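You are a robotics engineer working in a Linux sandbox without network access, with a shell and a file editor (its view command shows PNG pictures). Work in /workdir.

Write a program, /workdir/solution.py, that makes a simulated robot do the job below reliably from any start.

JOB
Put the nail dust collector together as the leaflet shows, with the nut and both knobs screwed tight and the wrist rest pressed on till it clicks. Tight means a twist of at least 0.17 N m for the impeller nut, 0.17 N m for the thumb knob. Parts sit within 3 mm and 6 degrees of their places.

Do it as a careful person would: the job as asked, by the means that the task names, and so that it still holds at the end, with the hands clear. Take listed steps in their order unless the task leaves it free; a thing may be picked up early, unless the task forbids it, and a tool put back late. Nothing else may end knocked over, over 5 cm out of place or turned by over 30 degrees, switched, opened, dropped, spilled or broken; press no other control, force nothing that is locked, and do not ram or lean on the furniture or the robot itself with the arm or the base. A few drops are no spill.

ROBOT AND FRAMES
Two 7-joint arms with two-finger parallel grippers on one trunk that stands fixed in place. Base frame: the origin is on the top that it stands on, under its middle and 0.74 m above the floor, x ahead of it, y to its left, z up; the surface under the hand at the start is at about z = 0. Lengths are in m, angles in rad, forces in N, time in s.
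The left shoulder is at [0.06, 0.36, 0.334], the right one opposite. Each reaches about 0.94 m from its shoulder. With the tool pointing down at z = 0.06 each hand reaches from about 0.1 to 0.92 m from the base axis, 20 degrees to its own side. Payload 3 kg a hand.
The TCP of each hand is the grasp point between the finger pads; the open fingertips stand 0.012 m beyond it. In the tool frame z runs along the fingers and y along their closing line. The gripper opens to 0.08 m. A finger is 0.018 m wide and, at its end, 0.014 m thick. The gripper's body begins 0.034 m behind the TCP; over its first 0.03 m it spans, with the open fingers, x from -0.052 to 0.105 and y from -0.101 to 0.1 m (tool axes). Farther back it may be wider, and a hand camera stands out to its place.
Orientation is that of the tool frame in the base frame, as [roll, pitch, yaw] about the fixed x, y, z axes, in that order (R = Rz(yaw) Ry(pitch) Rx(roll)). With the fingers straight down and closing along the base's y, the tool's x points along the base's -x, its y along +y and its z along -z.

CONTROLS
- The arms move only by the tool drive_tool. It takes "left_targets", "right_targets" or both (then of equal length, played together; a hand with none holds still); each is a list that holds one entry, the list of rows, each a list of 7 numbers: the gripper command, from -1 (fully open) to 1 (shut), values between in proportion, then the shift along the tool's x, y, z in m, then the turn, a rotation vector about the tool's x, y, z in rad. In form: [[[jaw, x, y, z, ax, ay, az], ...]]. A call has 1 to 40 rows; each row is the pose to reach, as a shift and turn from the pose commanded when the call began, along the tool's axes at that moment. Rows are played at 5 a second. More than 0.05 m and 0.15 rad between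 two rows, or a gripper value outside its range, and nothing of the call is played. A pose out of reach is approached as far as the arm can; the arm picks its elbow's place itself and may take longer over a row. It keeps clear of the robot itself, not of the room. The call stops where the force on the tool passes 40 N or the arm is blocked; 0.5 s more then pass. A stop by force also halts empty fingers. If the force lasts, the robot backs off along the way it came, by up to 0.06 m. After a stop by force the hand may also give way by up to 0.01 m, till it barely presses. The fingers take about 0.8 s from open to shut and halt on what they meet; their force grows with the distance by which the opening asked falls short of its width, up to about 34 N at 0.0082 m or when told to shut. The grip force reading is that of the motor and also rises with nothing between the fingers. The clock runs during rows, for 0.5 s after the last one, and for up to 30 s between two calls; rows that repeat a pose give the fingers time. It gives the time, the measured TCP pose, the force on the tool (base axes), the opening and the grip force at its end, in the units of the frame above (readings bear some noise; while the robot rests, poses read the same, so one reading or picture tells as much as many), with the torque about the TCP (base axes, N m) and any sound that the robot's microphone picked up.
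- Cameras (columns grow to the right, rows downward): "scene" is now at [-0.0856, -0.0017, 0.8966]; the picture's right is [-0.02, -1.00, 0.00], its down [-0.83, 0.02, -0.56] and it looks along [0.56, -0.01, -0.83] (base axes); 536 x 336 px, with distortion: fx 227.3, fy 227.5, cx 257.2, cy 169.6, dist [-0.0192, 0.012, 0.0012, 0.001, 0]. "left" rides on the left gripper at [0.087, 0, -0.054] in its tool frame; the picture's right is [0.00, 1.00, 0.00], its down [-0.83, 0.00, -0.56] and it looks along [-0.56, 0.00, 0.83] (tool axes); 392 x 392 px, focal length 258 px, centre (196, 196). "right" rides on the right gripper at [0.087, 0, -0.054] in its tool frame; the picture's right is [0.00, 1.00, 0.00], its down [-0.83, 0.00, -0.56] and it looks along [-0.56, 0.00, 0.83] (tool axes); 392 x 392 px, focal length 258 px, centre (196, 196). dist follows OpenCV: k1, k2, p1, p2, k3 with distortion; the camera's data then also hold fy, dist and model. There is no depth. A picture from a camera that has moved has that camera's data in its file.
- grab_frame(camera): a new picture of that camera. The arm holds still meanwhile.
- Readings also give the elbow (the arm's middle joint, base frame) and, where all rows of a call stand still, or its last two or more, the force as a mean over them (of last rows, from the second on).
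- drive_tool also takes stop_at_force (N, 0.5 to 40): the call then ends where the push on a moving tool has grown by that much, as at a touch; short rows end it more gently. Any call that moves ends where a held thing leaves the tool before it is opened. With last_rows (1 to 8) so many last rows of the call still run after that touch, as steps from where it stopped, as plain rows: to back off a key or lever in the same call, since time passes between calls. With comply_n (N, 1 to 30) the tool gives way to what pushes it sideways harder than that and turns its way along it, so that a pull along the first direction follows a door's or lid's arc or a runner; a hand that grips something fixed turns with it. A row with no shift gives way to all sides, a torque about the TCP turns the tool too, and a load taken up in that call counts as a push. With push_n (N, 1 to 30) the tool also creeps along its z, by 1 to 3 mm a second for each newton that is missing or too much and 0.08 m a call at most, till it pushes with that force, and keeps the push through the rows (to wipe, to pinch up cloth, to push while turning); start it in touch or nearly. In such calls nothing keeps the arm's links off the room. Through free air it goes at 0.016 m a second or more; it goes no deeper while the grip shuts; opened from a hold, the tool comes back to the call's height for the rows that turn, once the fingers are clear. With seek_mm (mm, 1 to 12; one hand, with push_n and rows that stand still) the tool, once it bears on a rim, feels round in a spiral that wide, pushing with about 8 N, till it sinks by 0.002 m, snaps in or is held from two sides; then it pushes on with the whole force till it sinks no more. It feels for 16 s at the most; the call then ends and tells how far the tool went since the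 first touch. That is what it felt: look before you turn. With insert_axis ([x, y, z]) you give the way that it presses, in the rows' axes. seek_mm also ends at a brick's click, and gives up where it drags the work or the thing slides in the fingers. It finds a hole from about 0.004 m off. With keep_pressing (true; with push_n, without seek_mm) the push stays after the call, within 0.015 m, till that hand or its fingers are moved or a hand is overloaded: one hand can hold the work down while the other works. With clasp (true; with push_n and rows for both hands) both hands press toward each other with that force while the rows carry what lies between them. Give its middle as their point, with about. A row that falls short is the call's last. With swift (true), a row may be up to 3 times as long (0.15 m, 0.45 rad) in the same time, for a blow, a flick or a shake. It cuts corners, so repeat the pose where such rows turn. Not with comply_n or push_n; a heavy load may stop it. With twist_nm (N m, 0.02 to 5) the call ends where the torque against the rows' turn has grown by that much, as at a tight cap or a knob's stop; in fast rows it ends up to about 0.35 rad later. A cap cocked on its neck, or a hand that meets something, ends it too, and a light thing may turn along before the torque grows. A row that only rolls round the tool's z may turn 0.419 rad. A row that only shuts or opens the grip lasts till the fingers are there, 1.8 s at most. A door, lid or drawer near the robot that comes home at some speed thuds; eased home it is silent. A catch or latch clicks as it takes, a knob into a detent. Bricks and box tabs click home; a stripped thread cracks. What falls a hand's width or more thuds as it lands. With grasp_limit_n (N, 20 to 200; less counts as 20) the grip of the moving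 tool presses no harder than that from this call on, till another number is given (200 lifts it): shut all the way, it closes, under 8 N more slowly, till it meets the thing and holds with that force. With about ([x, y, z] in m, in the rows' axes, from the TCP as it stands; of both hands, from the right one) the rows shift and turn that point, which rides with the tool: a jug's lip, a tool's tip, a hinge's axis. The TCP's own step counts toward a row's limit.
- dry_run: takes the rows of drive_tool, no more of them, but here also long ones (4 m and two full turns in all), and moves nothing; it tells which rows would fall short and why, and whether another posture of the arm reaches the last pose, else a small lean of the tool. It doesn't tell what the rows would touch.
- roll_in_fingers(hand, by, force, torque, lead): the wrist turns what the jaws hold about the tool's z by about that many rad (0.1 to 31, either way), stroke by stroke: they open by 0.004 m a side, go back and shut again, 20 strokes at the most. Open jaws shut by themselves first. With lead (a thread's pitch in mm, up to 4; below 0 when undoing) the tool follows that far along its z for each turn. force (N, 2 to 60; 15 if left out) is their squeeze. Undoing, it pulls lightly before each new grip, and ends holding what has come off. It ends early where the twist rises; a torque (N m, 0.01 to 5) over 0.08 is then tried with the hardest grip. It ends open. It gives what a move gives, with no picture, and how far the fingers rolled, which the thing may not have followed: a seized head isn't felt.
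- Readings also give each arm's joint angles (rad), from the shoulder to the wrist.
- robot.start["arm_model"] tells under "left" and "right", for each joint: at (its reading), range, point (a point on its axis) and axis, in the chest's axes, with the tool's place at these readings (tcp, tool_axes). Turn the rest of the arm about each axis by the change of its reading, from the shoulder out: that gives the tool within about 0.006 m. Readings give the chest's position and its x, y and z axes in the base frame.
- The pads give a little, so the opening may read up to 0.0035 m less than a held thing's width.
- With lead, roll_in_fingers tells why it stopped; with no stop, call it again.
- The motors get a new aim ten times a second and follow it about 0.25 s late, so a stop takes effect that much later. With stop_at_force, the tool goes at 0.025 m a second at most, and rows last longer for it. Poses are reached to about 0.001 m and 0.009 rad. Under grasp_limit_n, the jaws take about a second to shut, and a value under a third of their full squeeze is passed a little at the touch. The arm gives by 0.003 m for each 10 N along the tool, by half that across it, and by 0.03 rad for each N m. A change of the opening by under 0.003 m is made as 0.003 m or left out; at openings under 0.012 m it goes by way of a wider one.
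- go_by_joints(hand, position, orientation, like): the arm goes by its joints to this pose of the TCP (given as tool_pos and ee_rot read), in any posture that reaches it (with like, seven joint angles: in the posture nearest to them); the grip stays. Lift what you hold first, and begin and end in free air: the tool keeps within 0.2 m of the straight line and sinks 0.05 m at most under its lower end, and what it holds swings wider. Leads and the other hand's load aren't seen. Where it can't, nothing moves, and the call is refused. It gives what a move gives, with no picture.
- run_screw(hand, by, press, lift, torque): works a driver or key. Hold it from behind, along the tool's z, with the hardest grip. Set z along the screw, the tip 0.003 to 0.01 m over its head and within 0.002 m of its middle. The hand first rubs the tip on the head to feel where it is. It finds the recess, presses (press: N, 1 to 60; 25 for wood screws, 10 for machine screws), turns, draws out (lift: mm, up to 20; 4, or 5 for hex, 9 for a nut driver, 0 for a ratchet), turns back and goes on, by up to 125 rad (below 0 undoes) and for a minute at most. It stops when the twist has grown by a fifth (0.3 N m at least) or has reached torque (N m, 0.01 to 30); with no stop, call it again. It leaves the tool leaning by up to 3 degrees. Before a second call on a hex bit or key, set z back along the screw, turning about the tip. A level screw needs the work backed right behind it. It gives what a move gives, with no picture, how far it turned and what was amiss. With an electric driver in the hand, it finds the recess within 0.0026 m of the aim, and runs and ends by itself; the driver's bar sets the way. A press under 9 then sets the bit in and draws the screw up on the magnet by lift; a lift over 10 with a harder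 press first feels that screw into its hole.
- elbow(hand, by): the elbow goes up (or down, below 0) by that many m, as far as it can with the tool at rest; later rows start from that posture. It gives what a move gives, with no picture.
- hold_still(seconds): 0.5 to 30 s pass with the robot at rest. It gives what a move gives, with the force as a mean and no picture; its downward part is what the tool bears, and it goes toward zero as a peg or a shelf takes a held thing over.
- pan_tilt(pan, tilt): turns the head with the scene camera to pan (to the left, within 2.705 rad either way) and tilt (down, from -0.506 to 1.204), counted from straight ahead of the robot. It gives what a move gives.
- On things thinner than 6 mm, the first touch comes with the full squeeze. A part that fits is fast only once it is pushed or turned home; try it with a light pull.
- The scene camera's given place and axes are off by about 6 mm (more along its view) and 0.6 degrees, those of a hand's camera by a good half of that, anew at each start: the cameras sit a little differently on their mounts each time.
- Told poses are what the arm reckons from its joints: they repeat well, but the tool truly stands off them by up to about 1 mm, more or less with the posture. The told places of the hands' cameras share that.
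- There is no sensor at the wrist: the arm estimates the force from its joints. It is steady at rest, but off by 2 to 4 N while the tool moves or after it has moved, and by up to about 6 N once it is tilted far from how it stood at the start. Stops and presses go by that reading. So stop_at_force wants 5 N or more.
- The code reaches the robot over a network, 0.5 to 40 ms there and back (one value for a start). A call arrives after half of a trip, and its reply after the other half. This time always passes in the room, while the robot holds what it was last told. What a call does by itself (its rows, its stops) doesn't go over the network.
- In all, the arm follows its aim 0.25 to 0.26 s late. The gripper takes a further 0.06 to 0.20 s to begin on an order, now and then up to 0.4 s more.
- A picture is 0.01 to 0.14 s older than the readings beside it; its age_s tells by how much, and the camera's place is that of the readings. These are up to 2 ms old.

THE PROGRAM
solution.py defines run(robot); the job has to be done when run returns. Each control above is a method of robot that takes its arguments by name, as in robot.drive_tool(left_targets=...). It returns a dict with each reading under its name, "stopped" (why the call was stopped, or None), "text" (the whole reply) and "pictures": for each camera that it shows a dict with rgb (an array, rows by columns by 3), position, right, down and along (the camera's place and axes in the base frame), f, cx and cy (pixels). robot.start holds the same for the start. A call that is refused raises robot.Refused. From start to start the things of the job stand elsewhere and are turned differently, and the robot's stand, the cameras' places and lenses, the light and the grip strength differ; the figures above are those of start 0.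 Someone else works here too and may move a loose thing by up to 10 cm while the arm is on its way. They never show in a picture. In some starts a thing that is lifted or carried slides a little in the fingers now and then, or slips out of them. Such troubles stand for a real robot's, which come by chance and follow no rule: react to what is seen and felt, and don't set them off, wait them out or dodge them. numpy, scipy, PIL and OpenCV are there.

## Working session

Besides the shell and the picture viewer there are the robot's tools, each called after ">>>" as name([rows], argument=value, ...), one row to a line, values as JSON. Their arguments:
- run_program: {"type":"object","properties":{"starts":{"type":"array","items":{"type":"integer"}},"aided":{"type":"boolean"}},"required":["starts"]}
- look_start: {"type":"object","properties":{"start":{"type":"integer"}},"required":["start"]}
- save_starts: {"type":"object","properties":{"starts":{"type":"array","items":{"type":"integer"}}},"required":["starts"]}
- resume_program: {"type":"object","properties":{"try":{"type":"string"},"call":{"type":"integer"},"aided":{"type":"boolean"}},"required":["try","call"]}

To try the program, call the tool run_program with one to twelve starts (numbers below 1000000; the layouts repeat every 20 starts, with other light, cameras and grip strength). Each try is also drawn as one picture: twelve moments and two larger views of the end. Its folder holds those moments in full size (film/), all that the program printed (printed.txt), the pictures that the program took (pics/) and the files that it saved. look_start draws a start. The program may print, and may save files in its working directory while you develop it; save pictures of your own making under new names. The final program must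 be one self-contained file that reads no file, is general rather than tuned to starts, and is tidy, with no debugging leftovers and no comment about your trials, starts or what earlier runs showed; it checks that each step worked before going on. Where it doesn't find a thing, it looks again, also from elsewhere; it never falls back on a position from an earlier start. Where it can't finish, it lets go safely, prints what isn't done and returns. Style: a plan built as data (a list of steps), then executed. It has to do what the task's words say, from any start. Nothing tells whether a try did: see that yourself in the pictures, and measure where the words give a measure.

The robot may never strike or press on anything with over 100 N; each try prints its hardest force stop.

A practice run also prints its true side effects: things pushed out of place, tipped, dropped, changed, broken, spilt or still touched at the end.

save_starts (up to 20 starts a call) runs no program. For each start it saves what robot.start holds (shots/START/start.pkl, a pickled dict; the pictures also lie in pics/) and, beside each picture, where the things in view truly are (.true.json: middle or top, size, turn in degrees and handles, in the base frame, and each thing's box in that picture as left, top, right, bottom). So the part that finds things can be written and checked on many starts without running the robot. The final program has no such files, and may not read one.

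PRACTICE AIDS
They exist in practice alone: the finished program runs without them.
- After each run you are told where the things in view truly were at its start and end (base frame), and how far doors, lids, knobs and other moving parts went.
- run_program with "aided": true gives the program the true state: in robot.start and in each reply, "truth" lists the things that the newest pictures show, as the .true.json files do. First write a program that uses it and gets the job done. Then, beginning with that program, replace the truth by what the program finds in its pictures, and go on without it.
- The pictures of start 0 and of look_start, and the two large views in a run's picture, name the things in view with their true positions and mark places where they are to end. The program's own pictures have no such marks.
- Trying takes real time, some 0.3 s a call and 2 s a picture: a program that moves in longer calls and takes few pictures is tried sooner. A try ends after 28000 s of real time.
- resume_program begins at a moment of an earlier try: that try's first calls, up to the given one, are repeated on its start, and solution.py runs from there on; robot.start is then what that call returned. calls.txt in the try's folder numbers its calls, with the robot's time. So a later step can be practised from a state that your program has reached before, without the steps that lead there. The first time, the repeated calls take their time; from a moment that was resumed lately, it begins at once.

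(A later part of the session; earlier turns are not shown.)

```bash
cd /workdir && cat src/5_job.py
```

```text
# ---------------------------------------------------------------- the bench

STATIONS = [                    # where the cameras look down from: first, and when looking again
    [('left', 550, 290), ('right', 520, -60), ('right', 550, -350)],
    [('left', 440, 420), ('left', 620, 140), ('right', 620, -180), ('right', 440, -480)],
    [('left', 620, 430), ('left', 450, 130), ('right', 450, -170), ('right', 620, -500)]]
SEEN = 0.5                      # the support from which a fit is trusted


class Bench:
    """What stands where, and how the arms look at it and move about in it."""

    def __init__(self, robot):
        self.arms = {side: Arm(robot, side) for side in ('left', 'right')}
        self.housing = self.leaflet = None
        self.loose = []             # Things that were spotted in the last survey
        self.fitted = []            # Things that are assembled, in the housing's frame

    def things(self, but=None):
        """Everything that is known, less what lies at the place of the given thing."""
        loose = [thing for thing in self.loose
                 if but is None or but.distance([thing.middle])[0] > 8]
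        fitted = [Thing(part.kind, self.housing.pose @ part.pose) for part in self.fitted]
        return [thing for thing in (self.housing, self.leaflet) if thing] + loose + fitted

    def other(self, arm):
        return self.arms['left' if arm.side == 'right' else 'right']

    def nearest_arm(self, thing):
        return min(self.arms.values(), key=lambda arm: norm(arm.shoulder - thing.middle))

    # -- moving about

    def clearance(self, arm, pose, things, opening=None, loaded=True):
        """About how far the arm and its load stay from the table and the things at this pose."""
        bodies = [Thing(hand(round(arm.opening if opening is None else opening)), pose)]
        if arm.load and loaded:
            bodies.append(Thing(arm.load.kind, pose @ arm.load.pose))
        forearm = np.linspace(*arm.posture(pose)[:2], 8)
        lowest = min(apply(body.pose, body.kind.shape.points)[:, 2].min() for body in bodies)
        return min(4 * lowest, *[thing.distance(forearm).min() - 70 for thing in things],
                   *[body.gap(thing) for body in bodies for thing in things], 25)

    def choose(self, arm, options, things, opening):
        """Of (cost, pose of the tool, note), the one with the best clearance for its cost."""
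        best, best_worth = None, -np.inf
        for cost, pose, note in sorted(options, key=lambda option: option[0]):
            if 8 - cost <= best_worth:
                break
            if arm.reaches(pose):
                room = min(self.clearance(arm, pose @ shift(z=-back), things, opening, loaded=False)
                           for back in (0, 15, 40))
                if room > 1.5 and min(room, 8) - cost > best_worth:
                    best, best_worth = (pose, note), min(room, 8) - cost
        return best

    def travel(self, arm, goal, but=None):
        """Go to a pose in free air by the lowest way that is clear."""
        things, start = self.things(but), arm.aim
        needed = min(12, *[self.clearance(arm, pose, things) - 1 for pose in (start, goal)])
        nearby = norm(goal[:2, 3] - start[:2, 3]) < 30
        for height, out in [(0, 0)] * int(nearby) + [(160, 0), (230, 0), (260, 80), (340, 80)]:
            stops = [start, *[shift(out, 0, max(height - pose[2, 3], 0)) @ pose
                              for pose in (start, goal)], goal]
            legs = [leg for leg in zip(stops, stops[1:]) if not np.allclose(*leg, atol=1e-3)]
            if all(self.clearance(arm, pose, things) >= needed
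                   for leg in legs for pose in arm.path(*leg, 20)):
                for _, stop in legs:
                    arm.move(stop)
                return
        raise Setback(f'no clear way for the {arm.side} arm')

    def park(self, arm):
        self.travel(arm, shift(470, arm.sign * 470, 330) @ DOWN)

    # -- looking

    def survey(self, stations, kinds):
        """Look at the whole table from above; find housing, leaflet and parts of these kinds."""
        views = []
        for side, group in itertools.groupby(stations, key=lambda station: station[0]):
            arm = self.arms[side]
            arm.open_to(80)
            for _, x, y in group:
                camera = frame([x, y, 440], np.array([[0, 1, 0], [1, 0, 0], [0, 0, -1]]))
                self.travel(arm, camera @ inv(arm.eye))
                views.append(arm.look())
            self.park(arm)

        def spotted(kind, height, yaws):
            return sorted((thing for view in views for thing in spot(kind, view, height, yaws)),
                          key=lambda thing: -thing.score)

        def standing(kind, yaws, others=()):
            guesses = spotted(kind, 0, yaws)[:3]
            if not guesses:
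                raise Setback(f'the {kind.name} is not to be seen')
            return best_fit(guesses, views, others, STANDING, COARSE[2:])

        self.housing = standing(HOUSING, around(90) if self.housing is None else
                                heading(self.housing.pose) + np.linspace(-0.5, 0.5, 15))
        self.leaflet = standing(LEAFLET, np.pi / 2 + np.linspace(-0.7, 0.7, 29), [self.housing])
        self.loose = []
        for kind in kinds:
            yaws = around(72)[:36] if kind.turns else [0.0]
            found = [thing for thing in spotted(kind, 3, yaws)
                     if self.housing.distance([thing.middle])[0] > 0]
            found += [thing for thing in spotted(kind, DECK, yaws)
                      if self.housing.distance([thing.middle * [1, 1, 0] + [0, 0, 8]])[0] < 0]
            found.sort(key=lambda thing: -thing.score)
            room = 6 if kind is SMALL else 1
            for thing in found:
                eye = min((view.camera[:3, 3] for view in views), key=lambda at: norm(at - thing.middle))
                if room and not any(other.distance([thing.middle])[0] < 5
                                    or other.hides([thing.middle], eye)[0] for other in self.things()):
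                    self.loose.append(thing)
                    room -= 1
        return views

    def look_round(self, arm, point, height, but=None):
        """Three pictures of a point from as many sides, with the tool upright over it."""
        things = self.things(but)
        for rise in (0, 25, 50, 100):
            ring = [shift(*point) @ shift(z=height + rise) @ turn(z=yaw) @ DOWN for yaw in around(24)]
            ring = [pose for pose in ring if arm.reaches(pose)
                    and self.clearance(arm, pose, things) > 10
                    and not any(thing.hides([point], (pose @ arm.eye)[:3, 3])[0]
                                for thing in (self.housing, self.leaflet))]
            if len(ring) >= 7:
                break
        else:
            raise Setback('there is no room for a close look')
        ring.sort(key=arm.roll, reverse=bool(arm.roll(arm.aim) > np.mean(arm.roll_range)))
        views = []
        for sixth in (1, 3, 5):
            self.travel(arm, ring[len(ring) * sixth // 6], but)
            views.append(arm.look())
        return views

    def measure_housing(self, views, extra=(), calibrate=False):
        others = [thing for thing in self.things() if thing is not self.housing] + list(extra)
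        housing = fit(self.housing, views, others, UPRIGHT, calibrate=calibrate)
        if min(housing.support, 1.3 * fit(housing, views[-1:], others, reaches=()).support) < SEEN:
            raise Setback('the housing is not where it was')
        self.housing = housing

    def calibrate(self, arm):
        """Find how the camera sits on the hand, from pictures of the housing."""
        arm.mount = np.eye(4)
        over = apply(self.housing.pose, [0, -15, DECK])
        views = self.look_round(arm, over, 130) + self.look_round(arm, over, 60)
        self.measure_housing(views, calibrate=True)
        self.measure_housing(views, calibrate=True)
        self.park(arm)

    def inspect(self, arm, guess, kind):
        """Look closely at what was spotted; gives the part and the pictures, if it is this kind."""
        shape = guess.kind.shape
        views = self.look_round(arm, guess.middle, 60 + 0.3 * shape.radius, but=guess)
        others = self.things(but=guess)
        kinds = (NUT, KNOB) if kind.stem else (kind,)
        found = {each: best_fit(resting_poses(guess, each), views, others) for each in kinds}
        if kind.stem:
            dark = shade(max(found.values(), key=lambda thing: thing.score), views, others) < 0.3
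            if dark != (kind is KNOB):
                return None
        part = found[kind]
        if kind.stem and tilt(part.pose) < 0.15:
            part = fit(Thing(kind, level(part.pose)), views, others, UPRIGHT, FINE)
        return (part, views) if part.support > SEEN else None


# ---------------------------------------------------------------- handling the parts

PLAY = 12                       # how much wider than a part the fingers open to go round it
SHELF = (0, PEG_Y, DECK)        # a level place on the housing to stand a nut or knob on


def grip_pose(kind, lean=0.0, bank=0.0, along=0.0, by_stem=False):
    """The tool's pose in a part's frame, with the fingers as deep on it as they may go."""
    reach, width = kind.stem if by_stem else kind.grip
    depth = 8 * abs(np.cos(lean)) + 9 * abs(np.sin(lean)) + (width + PLAY) / 2 * abs(bank)
    pads = shift(along, 0, reach - depth) if by_stem else shift(along, 0, reach + depth) @ DOWN
    return pads @ turn(y=lean) @ turn(x=bank) @ shift(z=-4)


def spins(kind):
    return [turn(z=angle) for angle in around(kind.turns or 24)]


class Assembly(Bench):
    """Fetching the parts and fitting them to the housing."""

    def __init__(self, robot, plan):
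        super().__init__(robot)
        self.plan = plan
        self.calibrated = False
        self.placed = False         # whether the part of the step in hand was let go at its seat

    def missing(self):
        """The kinds to look for on the table, the large ones first."""
        kinds = [step.kind for step in self.plan[len(self.fitted):]]
        return [kind for kind in kinds if not kind.stem] + [SMALL] * any(k.stem for k in kinds)

    def find(self, kind, hint=None):
        """Gives the arm to use, the part and close pictures of it."""
        for stations in [None] * bool(hint) + STATIONS:
            guesses = [hint]
            if stations:
                views = self.survey(stations, self.missing())
                guesses = [thing for thing in self.loose if thing.kind is (SMALL if kind.stem else kind)]
                guesses.sort(key=lambda thing: (thing.score < 0.45,
                                                (shade(thing, views, []) < 0.45) != (kind is KNOB)))
            for guess in guesses:
                arm = self.nearest_arm(guess)
                self.park(self.other(arm))
                found = self.inspect(arm, guess, kind)
                if found:
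                    return (arm, *found)
        raise Setback(f'the {kind.name} is not to be found')

    def grasps(self, arm, part, by_stem):
        """The ways to take a part, as options for choose; each notes the part's turn and grip."""
        kind = part.kind
        leans = np.radians([0, 15, -15, 30, -30, 45, -45, 60, -60, 75, -75, 90, -90]) if kind.stem else [0]
        banks, places = ((0, 0.2, -0.2), np.linspace(-1, 1, 5) * kind.slack) if kind.turns else ([0], [0])
        for spin, lean, bank, along in itertools.product(spins(kind), leans, banks, places):
            grip = grip_pose(kind, lean, bank, along, by_stem)
            pose = part.pose @ spin @ grip
            slant = tilt(pose @ DOWN)
            if slant < 0.8:
                cost = (4 * slant + 3 * abs(pose[2, 1]) + 15 * abs(bank) + 0.06 * abs(along)
                        + (0 if by_stem else 3 * (lean != 0) + 4 * abs(lean))
                        + 0.2 * abs(arm.roll(pose) - arm.roll(arm.aim)))
                yield cost, pose, (spin, grip)

    def pick(self, arm, part, views):
        """Take a part up; gives whether it is held as it goes on, upright and in line."""
        kind, others = part.kind, self.things(but=part)
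        by_stem = kind.stem is not None and tilt(part.pose) > 1.0
        width = (kind.stem if by_stem else kind.grip)[1]
        choice = self.choose(arm, self.grasps(arm, part, by_stem), others, width + PLAY)
        if choice is None:
            raise Setback(f'there is no room to grip the {kind.name}')
        pose, (spin, grip) = choice
        self.travel(arm, pose @ shift(z=-40), but=part)
        last = arm.look()
        upright = tilt(part.pose) < 1e-3
        part = fit(part, [*views, last], others, UPRIGHT if upright else FREE, FINE)
        if fit(part, [last], others, reaches=()).support < 0.6 * SEEN:
            raise Setback(f'the {kind.name} is not where it was')
        pose = part.pose @ spin @ grip
        arm.open_to(width + PLAY)
        if arm.creep(pose, pose[:3, 2], gaps=(20, 9, 4, 0)):
            if norm(arm.pose[:3, 3] - pose[:3, 3]) > 5:
                raise Setback(f'the fingers met something on their way to the {kind.name}')
            arm.move(arm.aim @ shift(z=-1.5))
        self.grasp(arm, Thing(kind, part.pose @ spin), grip, width)
        arm.home = arm.pose
        self.loose = [thing for thing in self.loose if thing in others]
        arm.move(shift(z=30) @ arm.aim)
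        return not kind.stem or (upright and np.allclose(grip, grip_pose(kind)))

    def grasp(self, arm, part, grip, width):
        """Shut the fingers on a part and reckon how it lies between them."""
        arm.shut()
        if abs(arm.opening - (width - 1)) > 2.5:
            arm.open_to(width + PLAY)
            raise Setback(f'the fingers did not close on the {part.kind.name} as they should')
        held, pads = inv(arm.pose) @ part.pose, grip[:3, 3]
        x, _, z = apply(held, pads)
        pitch = np.arctan2(held[0, 2], held[2, 2])
        arm.load = Thing(part.kind, shift(x, 0, z) @ turn(y=pitch) @ shift(*-pads))
        arm.width = arm.opening

    def poses_for(self, arm, place):
        """The ways to hold the load at a place, as options for choose."""
        for spin in spins(arm.load.kind):
            pose = place @ spin @ inv(arm.load.pose)
            yield 0.5 * abs(arm.roll(pose) - np.mean(arm.roll_range)), pose, spin

    def put_down(self, arm, pose):
        """Lower the load till it stands, at about this pose of the tool, and let go."""
        self.travel(arm, shift(z=30) @ pose)
        arm.feel(shift(z=-12) @ pose)
        arm.move(shift(z=0.5) @ arm.aim)
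        arm.open_to(arm.opening + PLAY)
        arm.move(arm.aim @ shift(z=-40))

    def hand_over(self, giver):
        """Pass a nut or knob that is held by its foot to the other hand; gives that arm."""
        taker, kind = self.other(giver), giver.load.kind
        place = shift(560, 0, 230) @ turn(x=-taker.sign * np.pi / 2)
        options = [(cost + 2 * tilt(pose @ DOWN), pose, spin)
                   for cost, pose, spin in self.poses_for(giver, place)]
        choice = self.choose(giver, options, self.things(), giver.opening)
        if choice is None:
            raise Setback(f'there is no room to hand the {kind.name} over')
        self.travel(giver, choice[0])
        self.check_load(giver, [giver.look()])
        part, grip, width = giver.pose @ giver.load.pose, grip_pose(kind), kind.grip[1]
        options = [(0.3 * abs(taker.roll(part @ spin @ grip) - np.mean(taker.roll_range)),
                    part @ spin @ grip, spin) for spin in spins(kind)]
        giving_hand = Thing(hand(round(giver.opening)), giver.pose)
        choice = self.choose(taker, options, self.things() + [giving_hand], width + 1.5 * PLAY)
        if choice is None:
            raise Setback(f'there is no room to take the {kind.name} over')
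        pose, spin = choice
        taker.open_to(width + 1.5 * PLAY)
        self.travel(taker, pose @ shift(z=-120))
        taker.move(pose @ shift(z=-30))
        if taker.creep(pose, pose[:3, 2]) and norm(taker.pose[:3, 3] - pose[:3, 3]) > 3:
            taker.move(pose @ shift(z=-120))
            raise Setback(f'the hands met while passing the {kind.name}')
        self.grasp(taker, Thing(kind, part @ spin), grip, width)
        giver.open_to(giver.opening + 2 * PLAY)
        giver.move(shift(*-25 * part[:3, 2]) @ giver.aim @ shift(z=-15))
        giver.move(shift(*-100 * part[:3, 2]) @ giver.aim)
        self.park(giver)
        return taker

    def stand_up(self, arm):
        """Stand a nut or knob that is not held in line on the housing; gives it as it stands."""
        kind, place = arm.load.kind, self.housing.pose @ shift(*SHELF)
        if tilt(arm.load.pose @ DOWN) > 0.8 or arm.home[2, 2] > 0:
            arm = self.hand_over(arm)
        choice = self.choose(arm, self.poses_for(arm, place), self.things(), arm.opening + PLAY)
        if choice is None:
            raise Setback(f'there is no room to stand the {kind.name} up')
        arm.home = choice[0]
        self.put_down(arm, arm.home)
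        return Thing(SMALL, place)

    def fetch(self, kind, hint=None):
        """Gives the arm that holds a part of this kind ready to go on."""
        for _ in range(3):
            arm, part, views = self.find(kind, hint)
            if self.pick(arm, part, views):
                return arm
            hint = self.stand_up(arm)
        raise Setback(f'the {kind.name} will not stand upright')

    def check_load(self, arm, views):
        """See whether the load has slid in the fingers, and reckon anew how it lies."""
        views, load = [view.in_tool_frame() for view in views], arm.load
        kept = fit(load, views, freedom=(0.01, 2, 0.01, 0, 0, 0.02), reaches=FINE)
        guesses = [Thing(load.kind, shift(z=slide) @ turn(y=pitch) @ kept.pose)
                   for slide in (0, 4, 8) for pitch in (0, 0.15, -0.15)]
        slid = best_fit(guesses, views, freedom=(3, 2, 10, 0, 0.2, 0.02), reaches=COARSE[1:])
        arm.load = slid if slid.support > kept.support + 0.15 else kept

    def insert(self, arm, step):
        """Set the load on its seat and let go."""
        kind = step.kind
        over = apply(self.housing.pose, [*step.seat[:2], step.entry + 15])
        views = self.look_round(arm, over, 20 + arm.load.pose[2, 3])
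        self.check_load(arm, views)
        self.measure_housing(views)
        place = self.housing.pose @ shift(*step.seat[:2], step.rests)
        choice = self.choose(arm, self.poses_for(arm, place), self.things(), arm.opening + 8)
        if choice is None:
            raise Setback(f'there is no room to set the {kind.name} on its seat')
        pose = choice[0]
        above = shift(z=step.entry - step.rests + 1.5) @ pose
        self.travel(arm, shift(z=18) @ above)
        gaps = (10, 6, 3, 1, 0)
        for radius, count in ((0, 1), (0.8, 6), (1.6, 10)):
            for angle in around(count):
                aside = shift(radius * np.cos(angle), radius * np.sin(angle))
                if not arm.creep(aside @ above, (0, 0, -1), gaps):
                    arm.feel(shift(z=pose[2, 3] - 3 - arm.aim[2, 3]) @ arm.aim, step=1.5)
                if arm.pose[2, 3] < pose[2, 3] + 0.45 * min(step.entry - step.rests, 6):
                    self.placed = True
                    arm.open_to(arm.opening + 8)
                    return
                gaps = (2, 1, 0)
                arm.move(shift(z=above[2, 3] + 3 - arm.aim[2, 3]) @ arm.aim)
        raise Setback(f'the {kind.name} does not find its seat')

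    def look_at_seat(self, arm, step):
        """Gives the step's part as it is seen at its seat, in the housing's frame, or None."""
        kind = step.kind
        arm.move(arm.aim @ shift(z=-30))
        arm.open_to(80)
        guess = Thing(kind, self.housing.pose @ shift(*step.seat))
        views = self.look_round(arm, apply(self.housing.pose, [*step.seat[:2], step.entry + 20]),
                                45 + 0.3 * kind.shape.radius)
        self.measure_housing(views, extra=[guess])
        guesses = [Thing(kind, self.housing.pose @ shift(*step.seat[:2], height))
                   for height in {step.seat[2], step.rests, step.entry}]
        part = best_fit(guesses, views, self.things(), reaches=COARSE[1:])
        return Thing(kind, inv(self.housing.pose) @ part.pose) if part.support > 0.7 * SEEN else None

    def carry_out(self, step):
        """Do a step from wherever it has come to."""
        if not self.calibrated:
            self.survey(STATIONS[0], self.missing())
            for arm in self.arms.values():
                self.calibrate(arm)
            self.calibrated = True
        arm = self.fetch(step.kind)
        self.insert(arm, step)
        if step.fasten:
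            step.fasten(self, arm, step)
        part = self.look_at_seat(arm, step)
        if part is None or norm(part.pose[:3, 3] - step.seat) > 2.5:
            print('NOT SEATED', step.kind.name)
        self.fitted.append(Thing(step.kind, shift(*step.seat)))

    def let_go(self):
        """Put back whatever is held, and take the hands out of the way."""
        for arm in self.arms.values():
            arm.aim = arm.pose
            if arm.pose[2, 3] < 150:
                arm.move(shift(z=40) @ arm.aim)
            if arm.load:
                self.put_down(arm, arm.home)
            self.park(arm)


def screw_tight(job, arm, step):
    axis = job.housing.pose @ shift(*step.seat)
    lowest = (axis @ grip_pose(step.kind))[2, 3] + 0.5
    for _ in range(8):
        arm.move(shift(*arm.aim[:2, 3], max(arm.aim[2, 3], lowest)) @ turn(z=heading(arm.aim @ DOWN)) @ DOWN)
        reply = arm.robot.roll_in_fingers(hand=arm.side, by=14, force=15, torque=0.25, lead=1.0)
        arm.note(reply)
        arm.aim, arm.jaw = arm.pose, 1 - arm.opening / 40
        if 'twist' in reply['text'].rsplit('strokes', 1)[-1]:
            return
    raise Setback(f'the {step.kind.name} does not get tight')


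def press_home(job, arm, step):
    arm.move(shift(z=30) @ arm.aim)
    arm.shut()
    arm.feel(shift(z=-35) @ arm.aim)
    for force in (10, 15, 20, 25, 30):
        reply = arm.drive([arm.aim] * 8, push_n=force)
        arm.aim = arm.pose
        if 'click' in reply['text']:
            return


# ---------------------------------------------------------------- the plan

@dataclass
class Step:
    kind: Kind
    seat: tuple                 # where the part belongs, in the housing's frame
    entry: float                # the height at which it meets the rim of its seat
    rests: float                # the height at which it comes to rest before it is made fast
    fasten: Optional[Callable] = None


PLAN = [
    Step(IMPELLER, (0, 0, 16), entry=47, rests=16),
    Step(NUT, (0, 0, 36), entry=47, rests=42, fasten=screw_tight),
    Step(FILTER, (0, 0, 54), entry=60, rests=54),
    Step(GRILLE, (0, 0, 60), entry=75, rests=60),
    Step(KNOB, (STUD, 0, 64), entry=75, rests=70, fasten=screw_tight),
    Step(KNOB, (-STUD, 0, 64), entry=75, rests=70, fasten=screw_tight),
    Step(REST, (0, PEG_Y, 60), entry=68, rests=65.5, fasten=press_home),
]
TRIES = 5


def run(robot):
    job = Assembly(robot, PLAN)
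    for step in PLAN:
        for _ in range(TRIES):
            try:
                job.carry_out(step)
                break
            except Setback as setback:
                print(f'{step.kind.name}: {setback}')
                job.let_go()
        else:
            print('not done')
            return
    job.let_go()
```

>>> run_program(starts=[1,2,3,12], aided=true)

```text
start 1: the program ran to its end; ended at 449 s after 257 calls; force stops 0; side effects: none; picture: runs/014_start1/film.png
truly, at the start (base frame, m): collector housing middle [0.527, -0.087, 0.038], turned 91.0 degrees; fan impeller middle [0.474, -0.439, 0.016], turned -37.0 degrees; pleated filter middle [0.424, 0.312, 0.021], turned 52.0 degrees; top grille middle [0.63, 0.291, 0.021], turned 166.0 degrees; impeller nut middle [0.467, -0.318, 0.014], turned 93.0 degrees; thumb knob middle [0.624, -0.215, 0.014], turned 159.0 degrees; thumb knob middle [0.519, -0.291, 0.02], turned -103.0 degrees; wrist rest middle [0.654, -0.39, 0.017], turned 132.0 degrees; filter board middle [0.54, 0.24, 0.003], turned 90.0 degrees; impeller board middle [0.542, -0.356, 0.003], turned 97.0 degrees; dust collector leaflet middle [0.236, -0.042, 0.133], turned 95.0 degrees
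truly, at the end (base frame, m): collector housing middle [0.527, -0.087, 0.038], turned 91.0 degrees; fan impeller middle [0.472, -0.439, 0.016], turned -35.0 degrees; pleated filter middle [0.424, 0.312, 0.021], turned 52.0 degrees; top grille middle [0.63, 0.291, 0.021], turned 166.0 degrees; impeller nut middle [0.467, -0.318, 0.014], turned 93.0 degrees; thumb knob middle [0.624, -0.215, 0.014], turned 159.0 degrees; thumb knob middle [0.519, -0.291, 0.02], turned -103.0 degrees; wrist rest middle [0.654, -0.39, 0.017], turned 132.0 degrees; impeller board middle [0.542, -0.356, 0.003], turned 97.0 degrees; filter board middle [0.54, 0.24, 0.003], turned 90.0 degrees
impeller: there is no room to set the impeller on its seat
impeller: there is no room to set the impeller on its seat
impeller: there is no room to set the impeller on its seat
impeller: there is no room to set the impeller on its seat
impeller: there is no room to set the impeller on its seat
not done

start 2: the program ran to its end; ended at 670 s after 325 calls; force stops 0; side effects: none; picture: runs/014_start2/film.png
truly, at the start (base frame, m): collector housing middle [0.555, -0.058, 0.038], turned 96.0 degrees; fan impeller middle [0.502, -0.362, 0.016], turned -180.0 degrees; pleated filter middle [0.439, 0.339, 0.021], turned -25.0 degrees; top grille middle [0.596, 0.28, 0.021], turned 87.0 degrees; impeller nut middle [0.426, -0.22, 0.014], turned -126.0 degrees; thumb knob middle [0.596, -0.395, 0.02], turned 160.0 degrees; thumb knob middle [0.421, -0.369, 0.02], turned 44.0 degrees; wrist rest middle [0.64, -0.259, 0.016], turned -71.0 degrees; impeller board middle [0.513, -0.311, 0.003], turned 83.0 degrees; filter board middle [0.523, 0.285, 0.003], turned 87.0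 degrees; dust collector leaflet middle [0.252, -0.117, 0.133], turned 82.0 degrees
truly, at the end (base frame, m): collector housing middle [0.555, -0.058, 0.038], turned 96.0 degrees; fan impeller middle [0.517, -0.057, 0.048], turned -120.0 degrees; pleated filter middle [0.439, 0.339, 0.021], turned -25.0 degrees; top grille middle [0.596, 0.28, 0.021], turned 87.0 degrees; impeller nut middle [0.426, -0.22, 0.014], turned -126.0 degrees; thumb knob middle [0.596, -0.395, 0.02], turned 160.0 degrees; thumb knob middle [0.421, -0.369, 0.02], turned 44.0 degrees; wrist rest middle [0.64, -0.259, 0.016], turned -71.0 degrees; impeller board middle [0.513, -0.311, 0.003], turned 83.0 degrees; filter board middle [0.523, 0.285, 0.003], turned 87.0 degrees
impeller: the impeller slipped out of the fingers
impeller: the impeller is not to be found
impeller: the impeller is not to be found
impeller: the impeller is not to be found
impeller: the impeller is not to be found
not done

start 3: the program crashed; ended at 131 s after 76 calls; force stops 0; side effects: none; picture: runs/014_start3/film.png
truly, at the start (base frame, m): collector housing middle [0.49, -0.156, 0.038], turned 85.0 degrees; fan impeller middle [0.513, -0.399, 0.016], turned 102.0 degrees; pleated filter middle [0.465, 0.22, 0.021], turned 10.0 degrees; top grille middle [0.616, 0.143, 0.021], turned 88.0 degrees; impeller nut middle [0.446, -0.301, 0.011], turned 74.0 degrees; thumb knob middle [0.643, -0.538, 0.014], turned -11.0 degrees; thumb knob middle [0.559, -0.269, 0.014], turned 130.0 degrees; wrist rest middle [0.63, -0.418, 0.017], turned -107.0 degrees; filter board middle [0.543, 0.146, 0.003], turned 88.0 degrees; impeller board middle [0.529, -0.411, 0.003], turned 86.0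 degrees; dust collector leaflet middle [0.247, -0.147, 0.133], turned 91.0 degrees
truly, at the end (base frame, m): collector housing middle [0.49, -0.156, 0.038], turned 85.0 degrees; fan impeller middle [0.513, -0.399, 0.016], turned 113.0 degrees; pleated filter middle [0.465, 0.22, 0.021], turned 10.0 degrees; top grille middle [0.616, 0.143, 0.021], turned 88.0 degrees; impeller nut middle [0.446, -0.3, 0.011], turned 74.0 degrees; thumb knob middle [0.559, -0.269, 0.014], turned 130.0 degrees; wrist rest middle [0.63, -0.418, 0.017], turned -107.0 degrees; impeller board middle [0.529, -0.411, 0.003], turned 86.0 degrees; dust collector leaflet middle [0.247, -0.147, 0.133], turned 91.0 degrees
impeller: there is no room to set the impeller on its seat
Traceback (most recent call last):
  File "solution.py", line 1089, in run
    job.carry_out(step)
    ~~~~~~~~~~~~~^^^^^^
  File "solution.py", line 1166, in g
    r = f(s, *a, **k); ep['result'] = _pack(r)
  File "solution.py", line 1018, in carry_out
    self.insert(arm, step)
    ~~~~~~~~~~~^^^^^^^^^^^
  File "solution.py", line 1166, in g
    r = f(s, *a, **k); ep['result'] = _pack(r)
  File "solution.py", line 978, in insert
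    raise Setback(f'there is no room to set the {kind.name} on its seat')
<run_path>.Setback: there is no room to set the impeller on its seat

During handling of the above exception, another exception occurred:

Traceback (most recent call last):
  File "solution.py", line 1189, in run
    try: _run(_Robot(robot))
         ~~~~^^^^^^^^^^^^^^^
  File "solution.py", line 1093, in run
    job.let_go()
    ~~~~~~~~~~^^
  File "solution.py", line 1166, in g
    r = f(s, *a, **k); ep['result'] = _pack(r)
  File "solution.py", line 1033, in let_go
    self.put_down(arm, arm.home)
    ~~~~~~~~~~~~~^^^^^^^^^^^^^^^
  File "solution.py", line 1166, in g
    r = f(s, *a, **k); ep['result'] = _pack(r)
  File "solution.py", line 900, in put_down
    self.travel(arm, shift(z=30) @ pose)
    ~~~~~~~~~~~^^^^^^^^^^^^^^^^^^^^^^^^^
  File "solution.py", line 685, in travel
    arm.move(stop)
    ~~~~~~~~^^^^^^
  File "solution.py", line 582, in move
    reply = self.drive(poses[first:first + 20])
  File "solution.py", line 576, in drive
    return self.note(reply)
           ~~~~~~~~~^^^^^^^
  File "solution.py", line 530, in note
    raise Setback(f'the {name} slipped out of the fingers')
<run_path>.Setback: the impeller slipped out of the fingers

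start 12: the program ran to its end; ended at 435 s after 249 calls; force stops 1, the hardest at 40 N; side effects: none; picture: runs/014_start12/film.png
truly, at the start (base frame, m): collector housing middle [0.455, 0.004, 0.038], turned 88.0 degrees; fan impeller middle [0.378, -0.171, 0.016], turned 77.0 degrees; pleated filter middle [0.425, 0.307, 0.021], turned 92.0 degrees; top grille middle [0.576, 0.312, 0.021], turned 92.0 degrees; thumb knob middle [0.495, -0.229, 0.02], turned -97.0 degrees; thumb knob middle [0.567, -0.102, 0.012], turned -43.0 degrees; wrist rest middle [0.556, -0.298, 0.017], turned -77.0 degrees; filter board middle [0.503, 0.31, 0.003], turned 92.0 degrees; impeller board middle [0.467, -0.24, 0.003], turned 78.0 degrees; dust collector leaflet middle [0.209, 0.037, 0.133], turned 90.0 degrees
truly, at the end (base frame, m): collector housing middle [0.455, 0.004, 0.038], turned 88.0 degrees; fan impeller middle [0.379, -0.172, 0.016], turned 76.0 degrees; pleated filter middle [0.425, 0.307, 0.021], turned 92.0 degrees; top grille middle [0.576, 0.312, 0.021], turned 92.0 degrees; thumb knob middle [0.495, -0.229, 0.02], turned -97.0 degrees; thumb knob middle [0.567, -0.102, 0.012], turned -43.0 degrees; wrist rest middle [0.556, -0.298, 0.017], turned -77.0 degrees; filter board middle [0.503, 0.31, 0.003], turned 92.0 degrees; impeller board middle [0.467, -0.24, 0.003], turned 78.0 degrees
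impeller: there is no room to set the impeller on its seat
impeller: there is no room to set the impeller on its seat
impeller: there is no room to set the impeller on its seat
impeller: the right arm was stopped: stopped in row 1 (right hand): the force on the tool passed its limit at 40 N (the readings are from after the stop); the commanded pose is now the measured one
impeller: there is no room to set the impeller on its seat
not done
```

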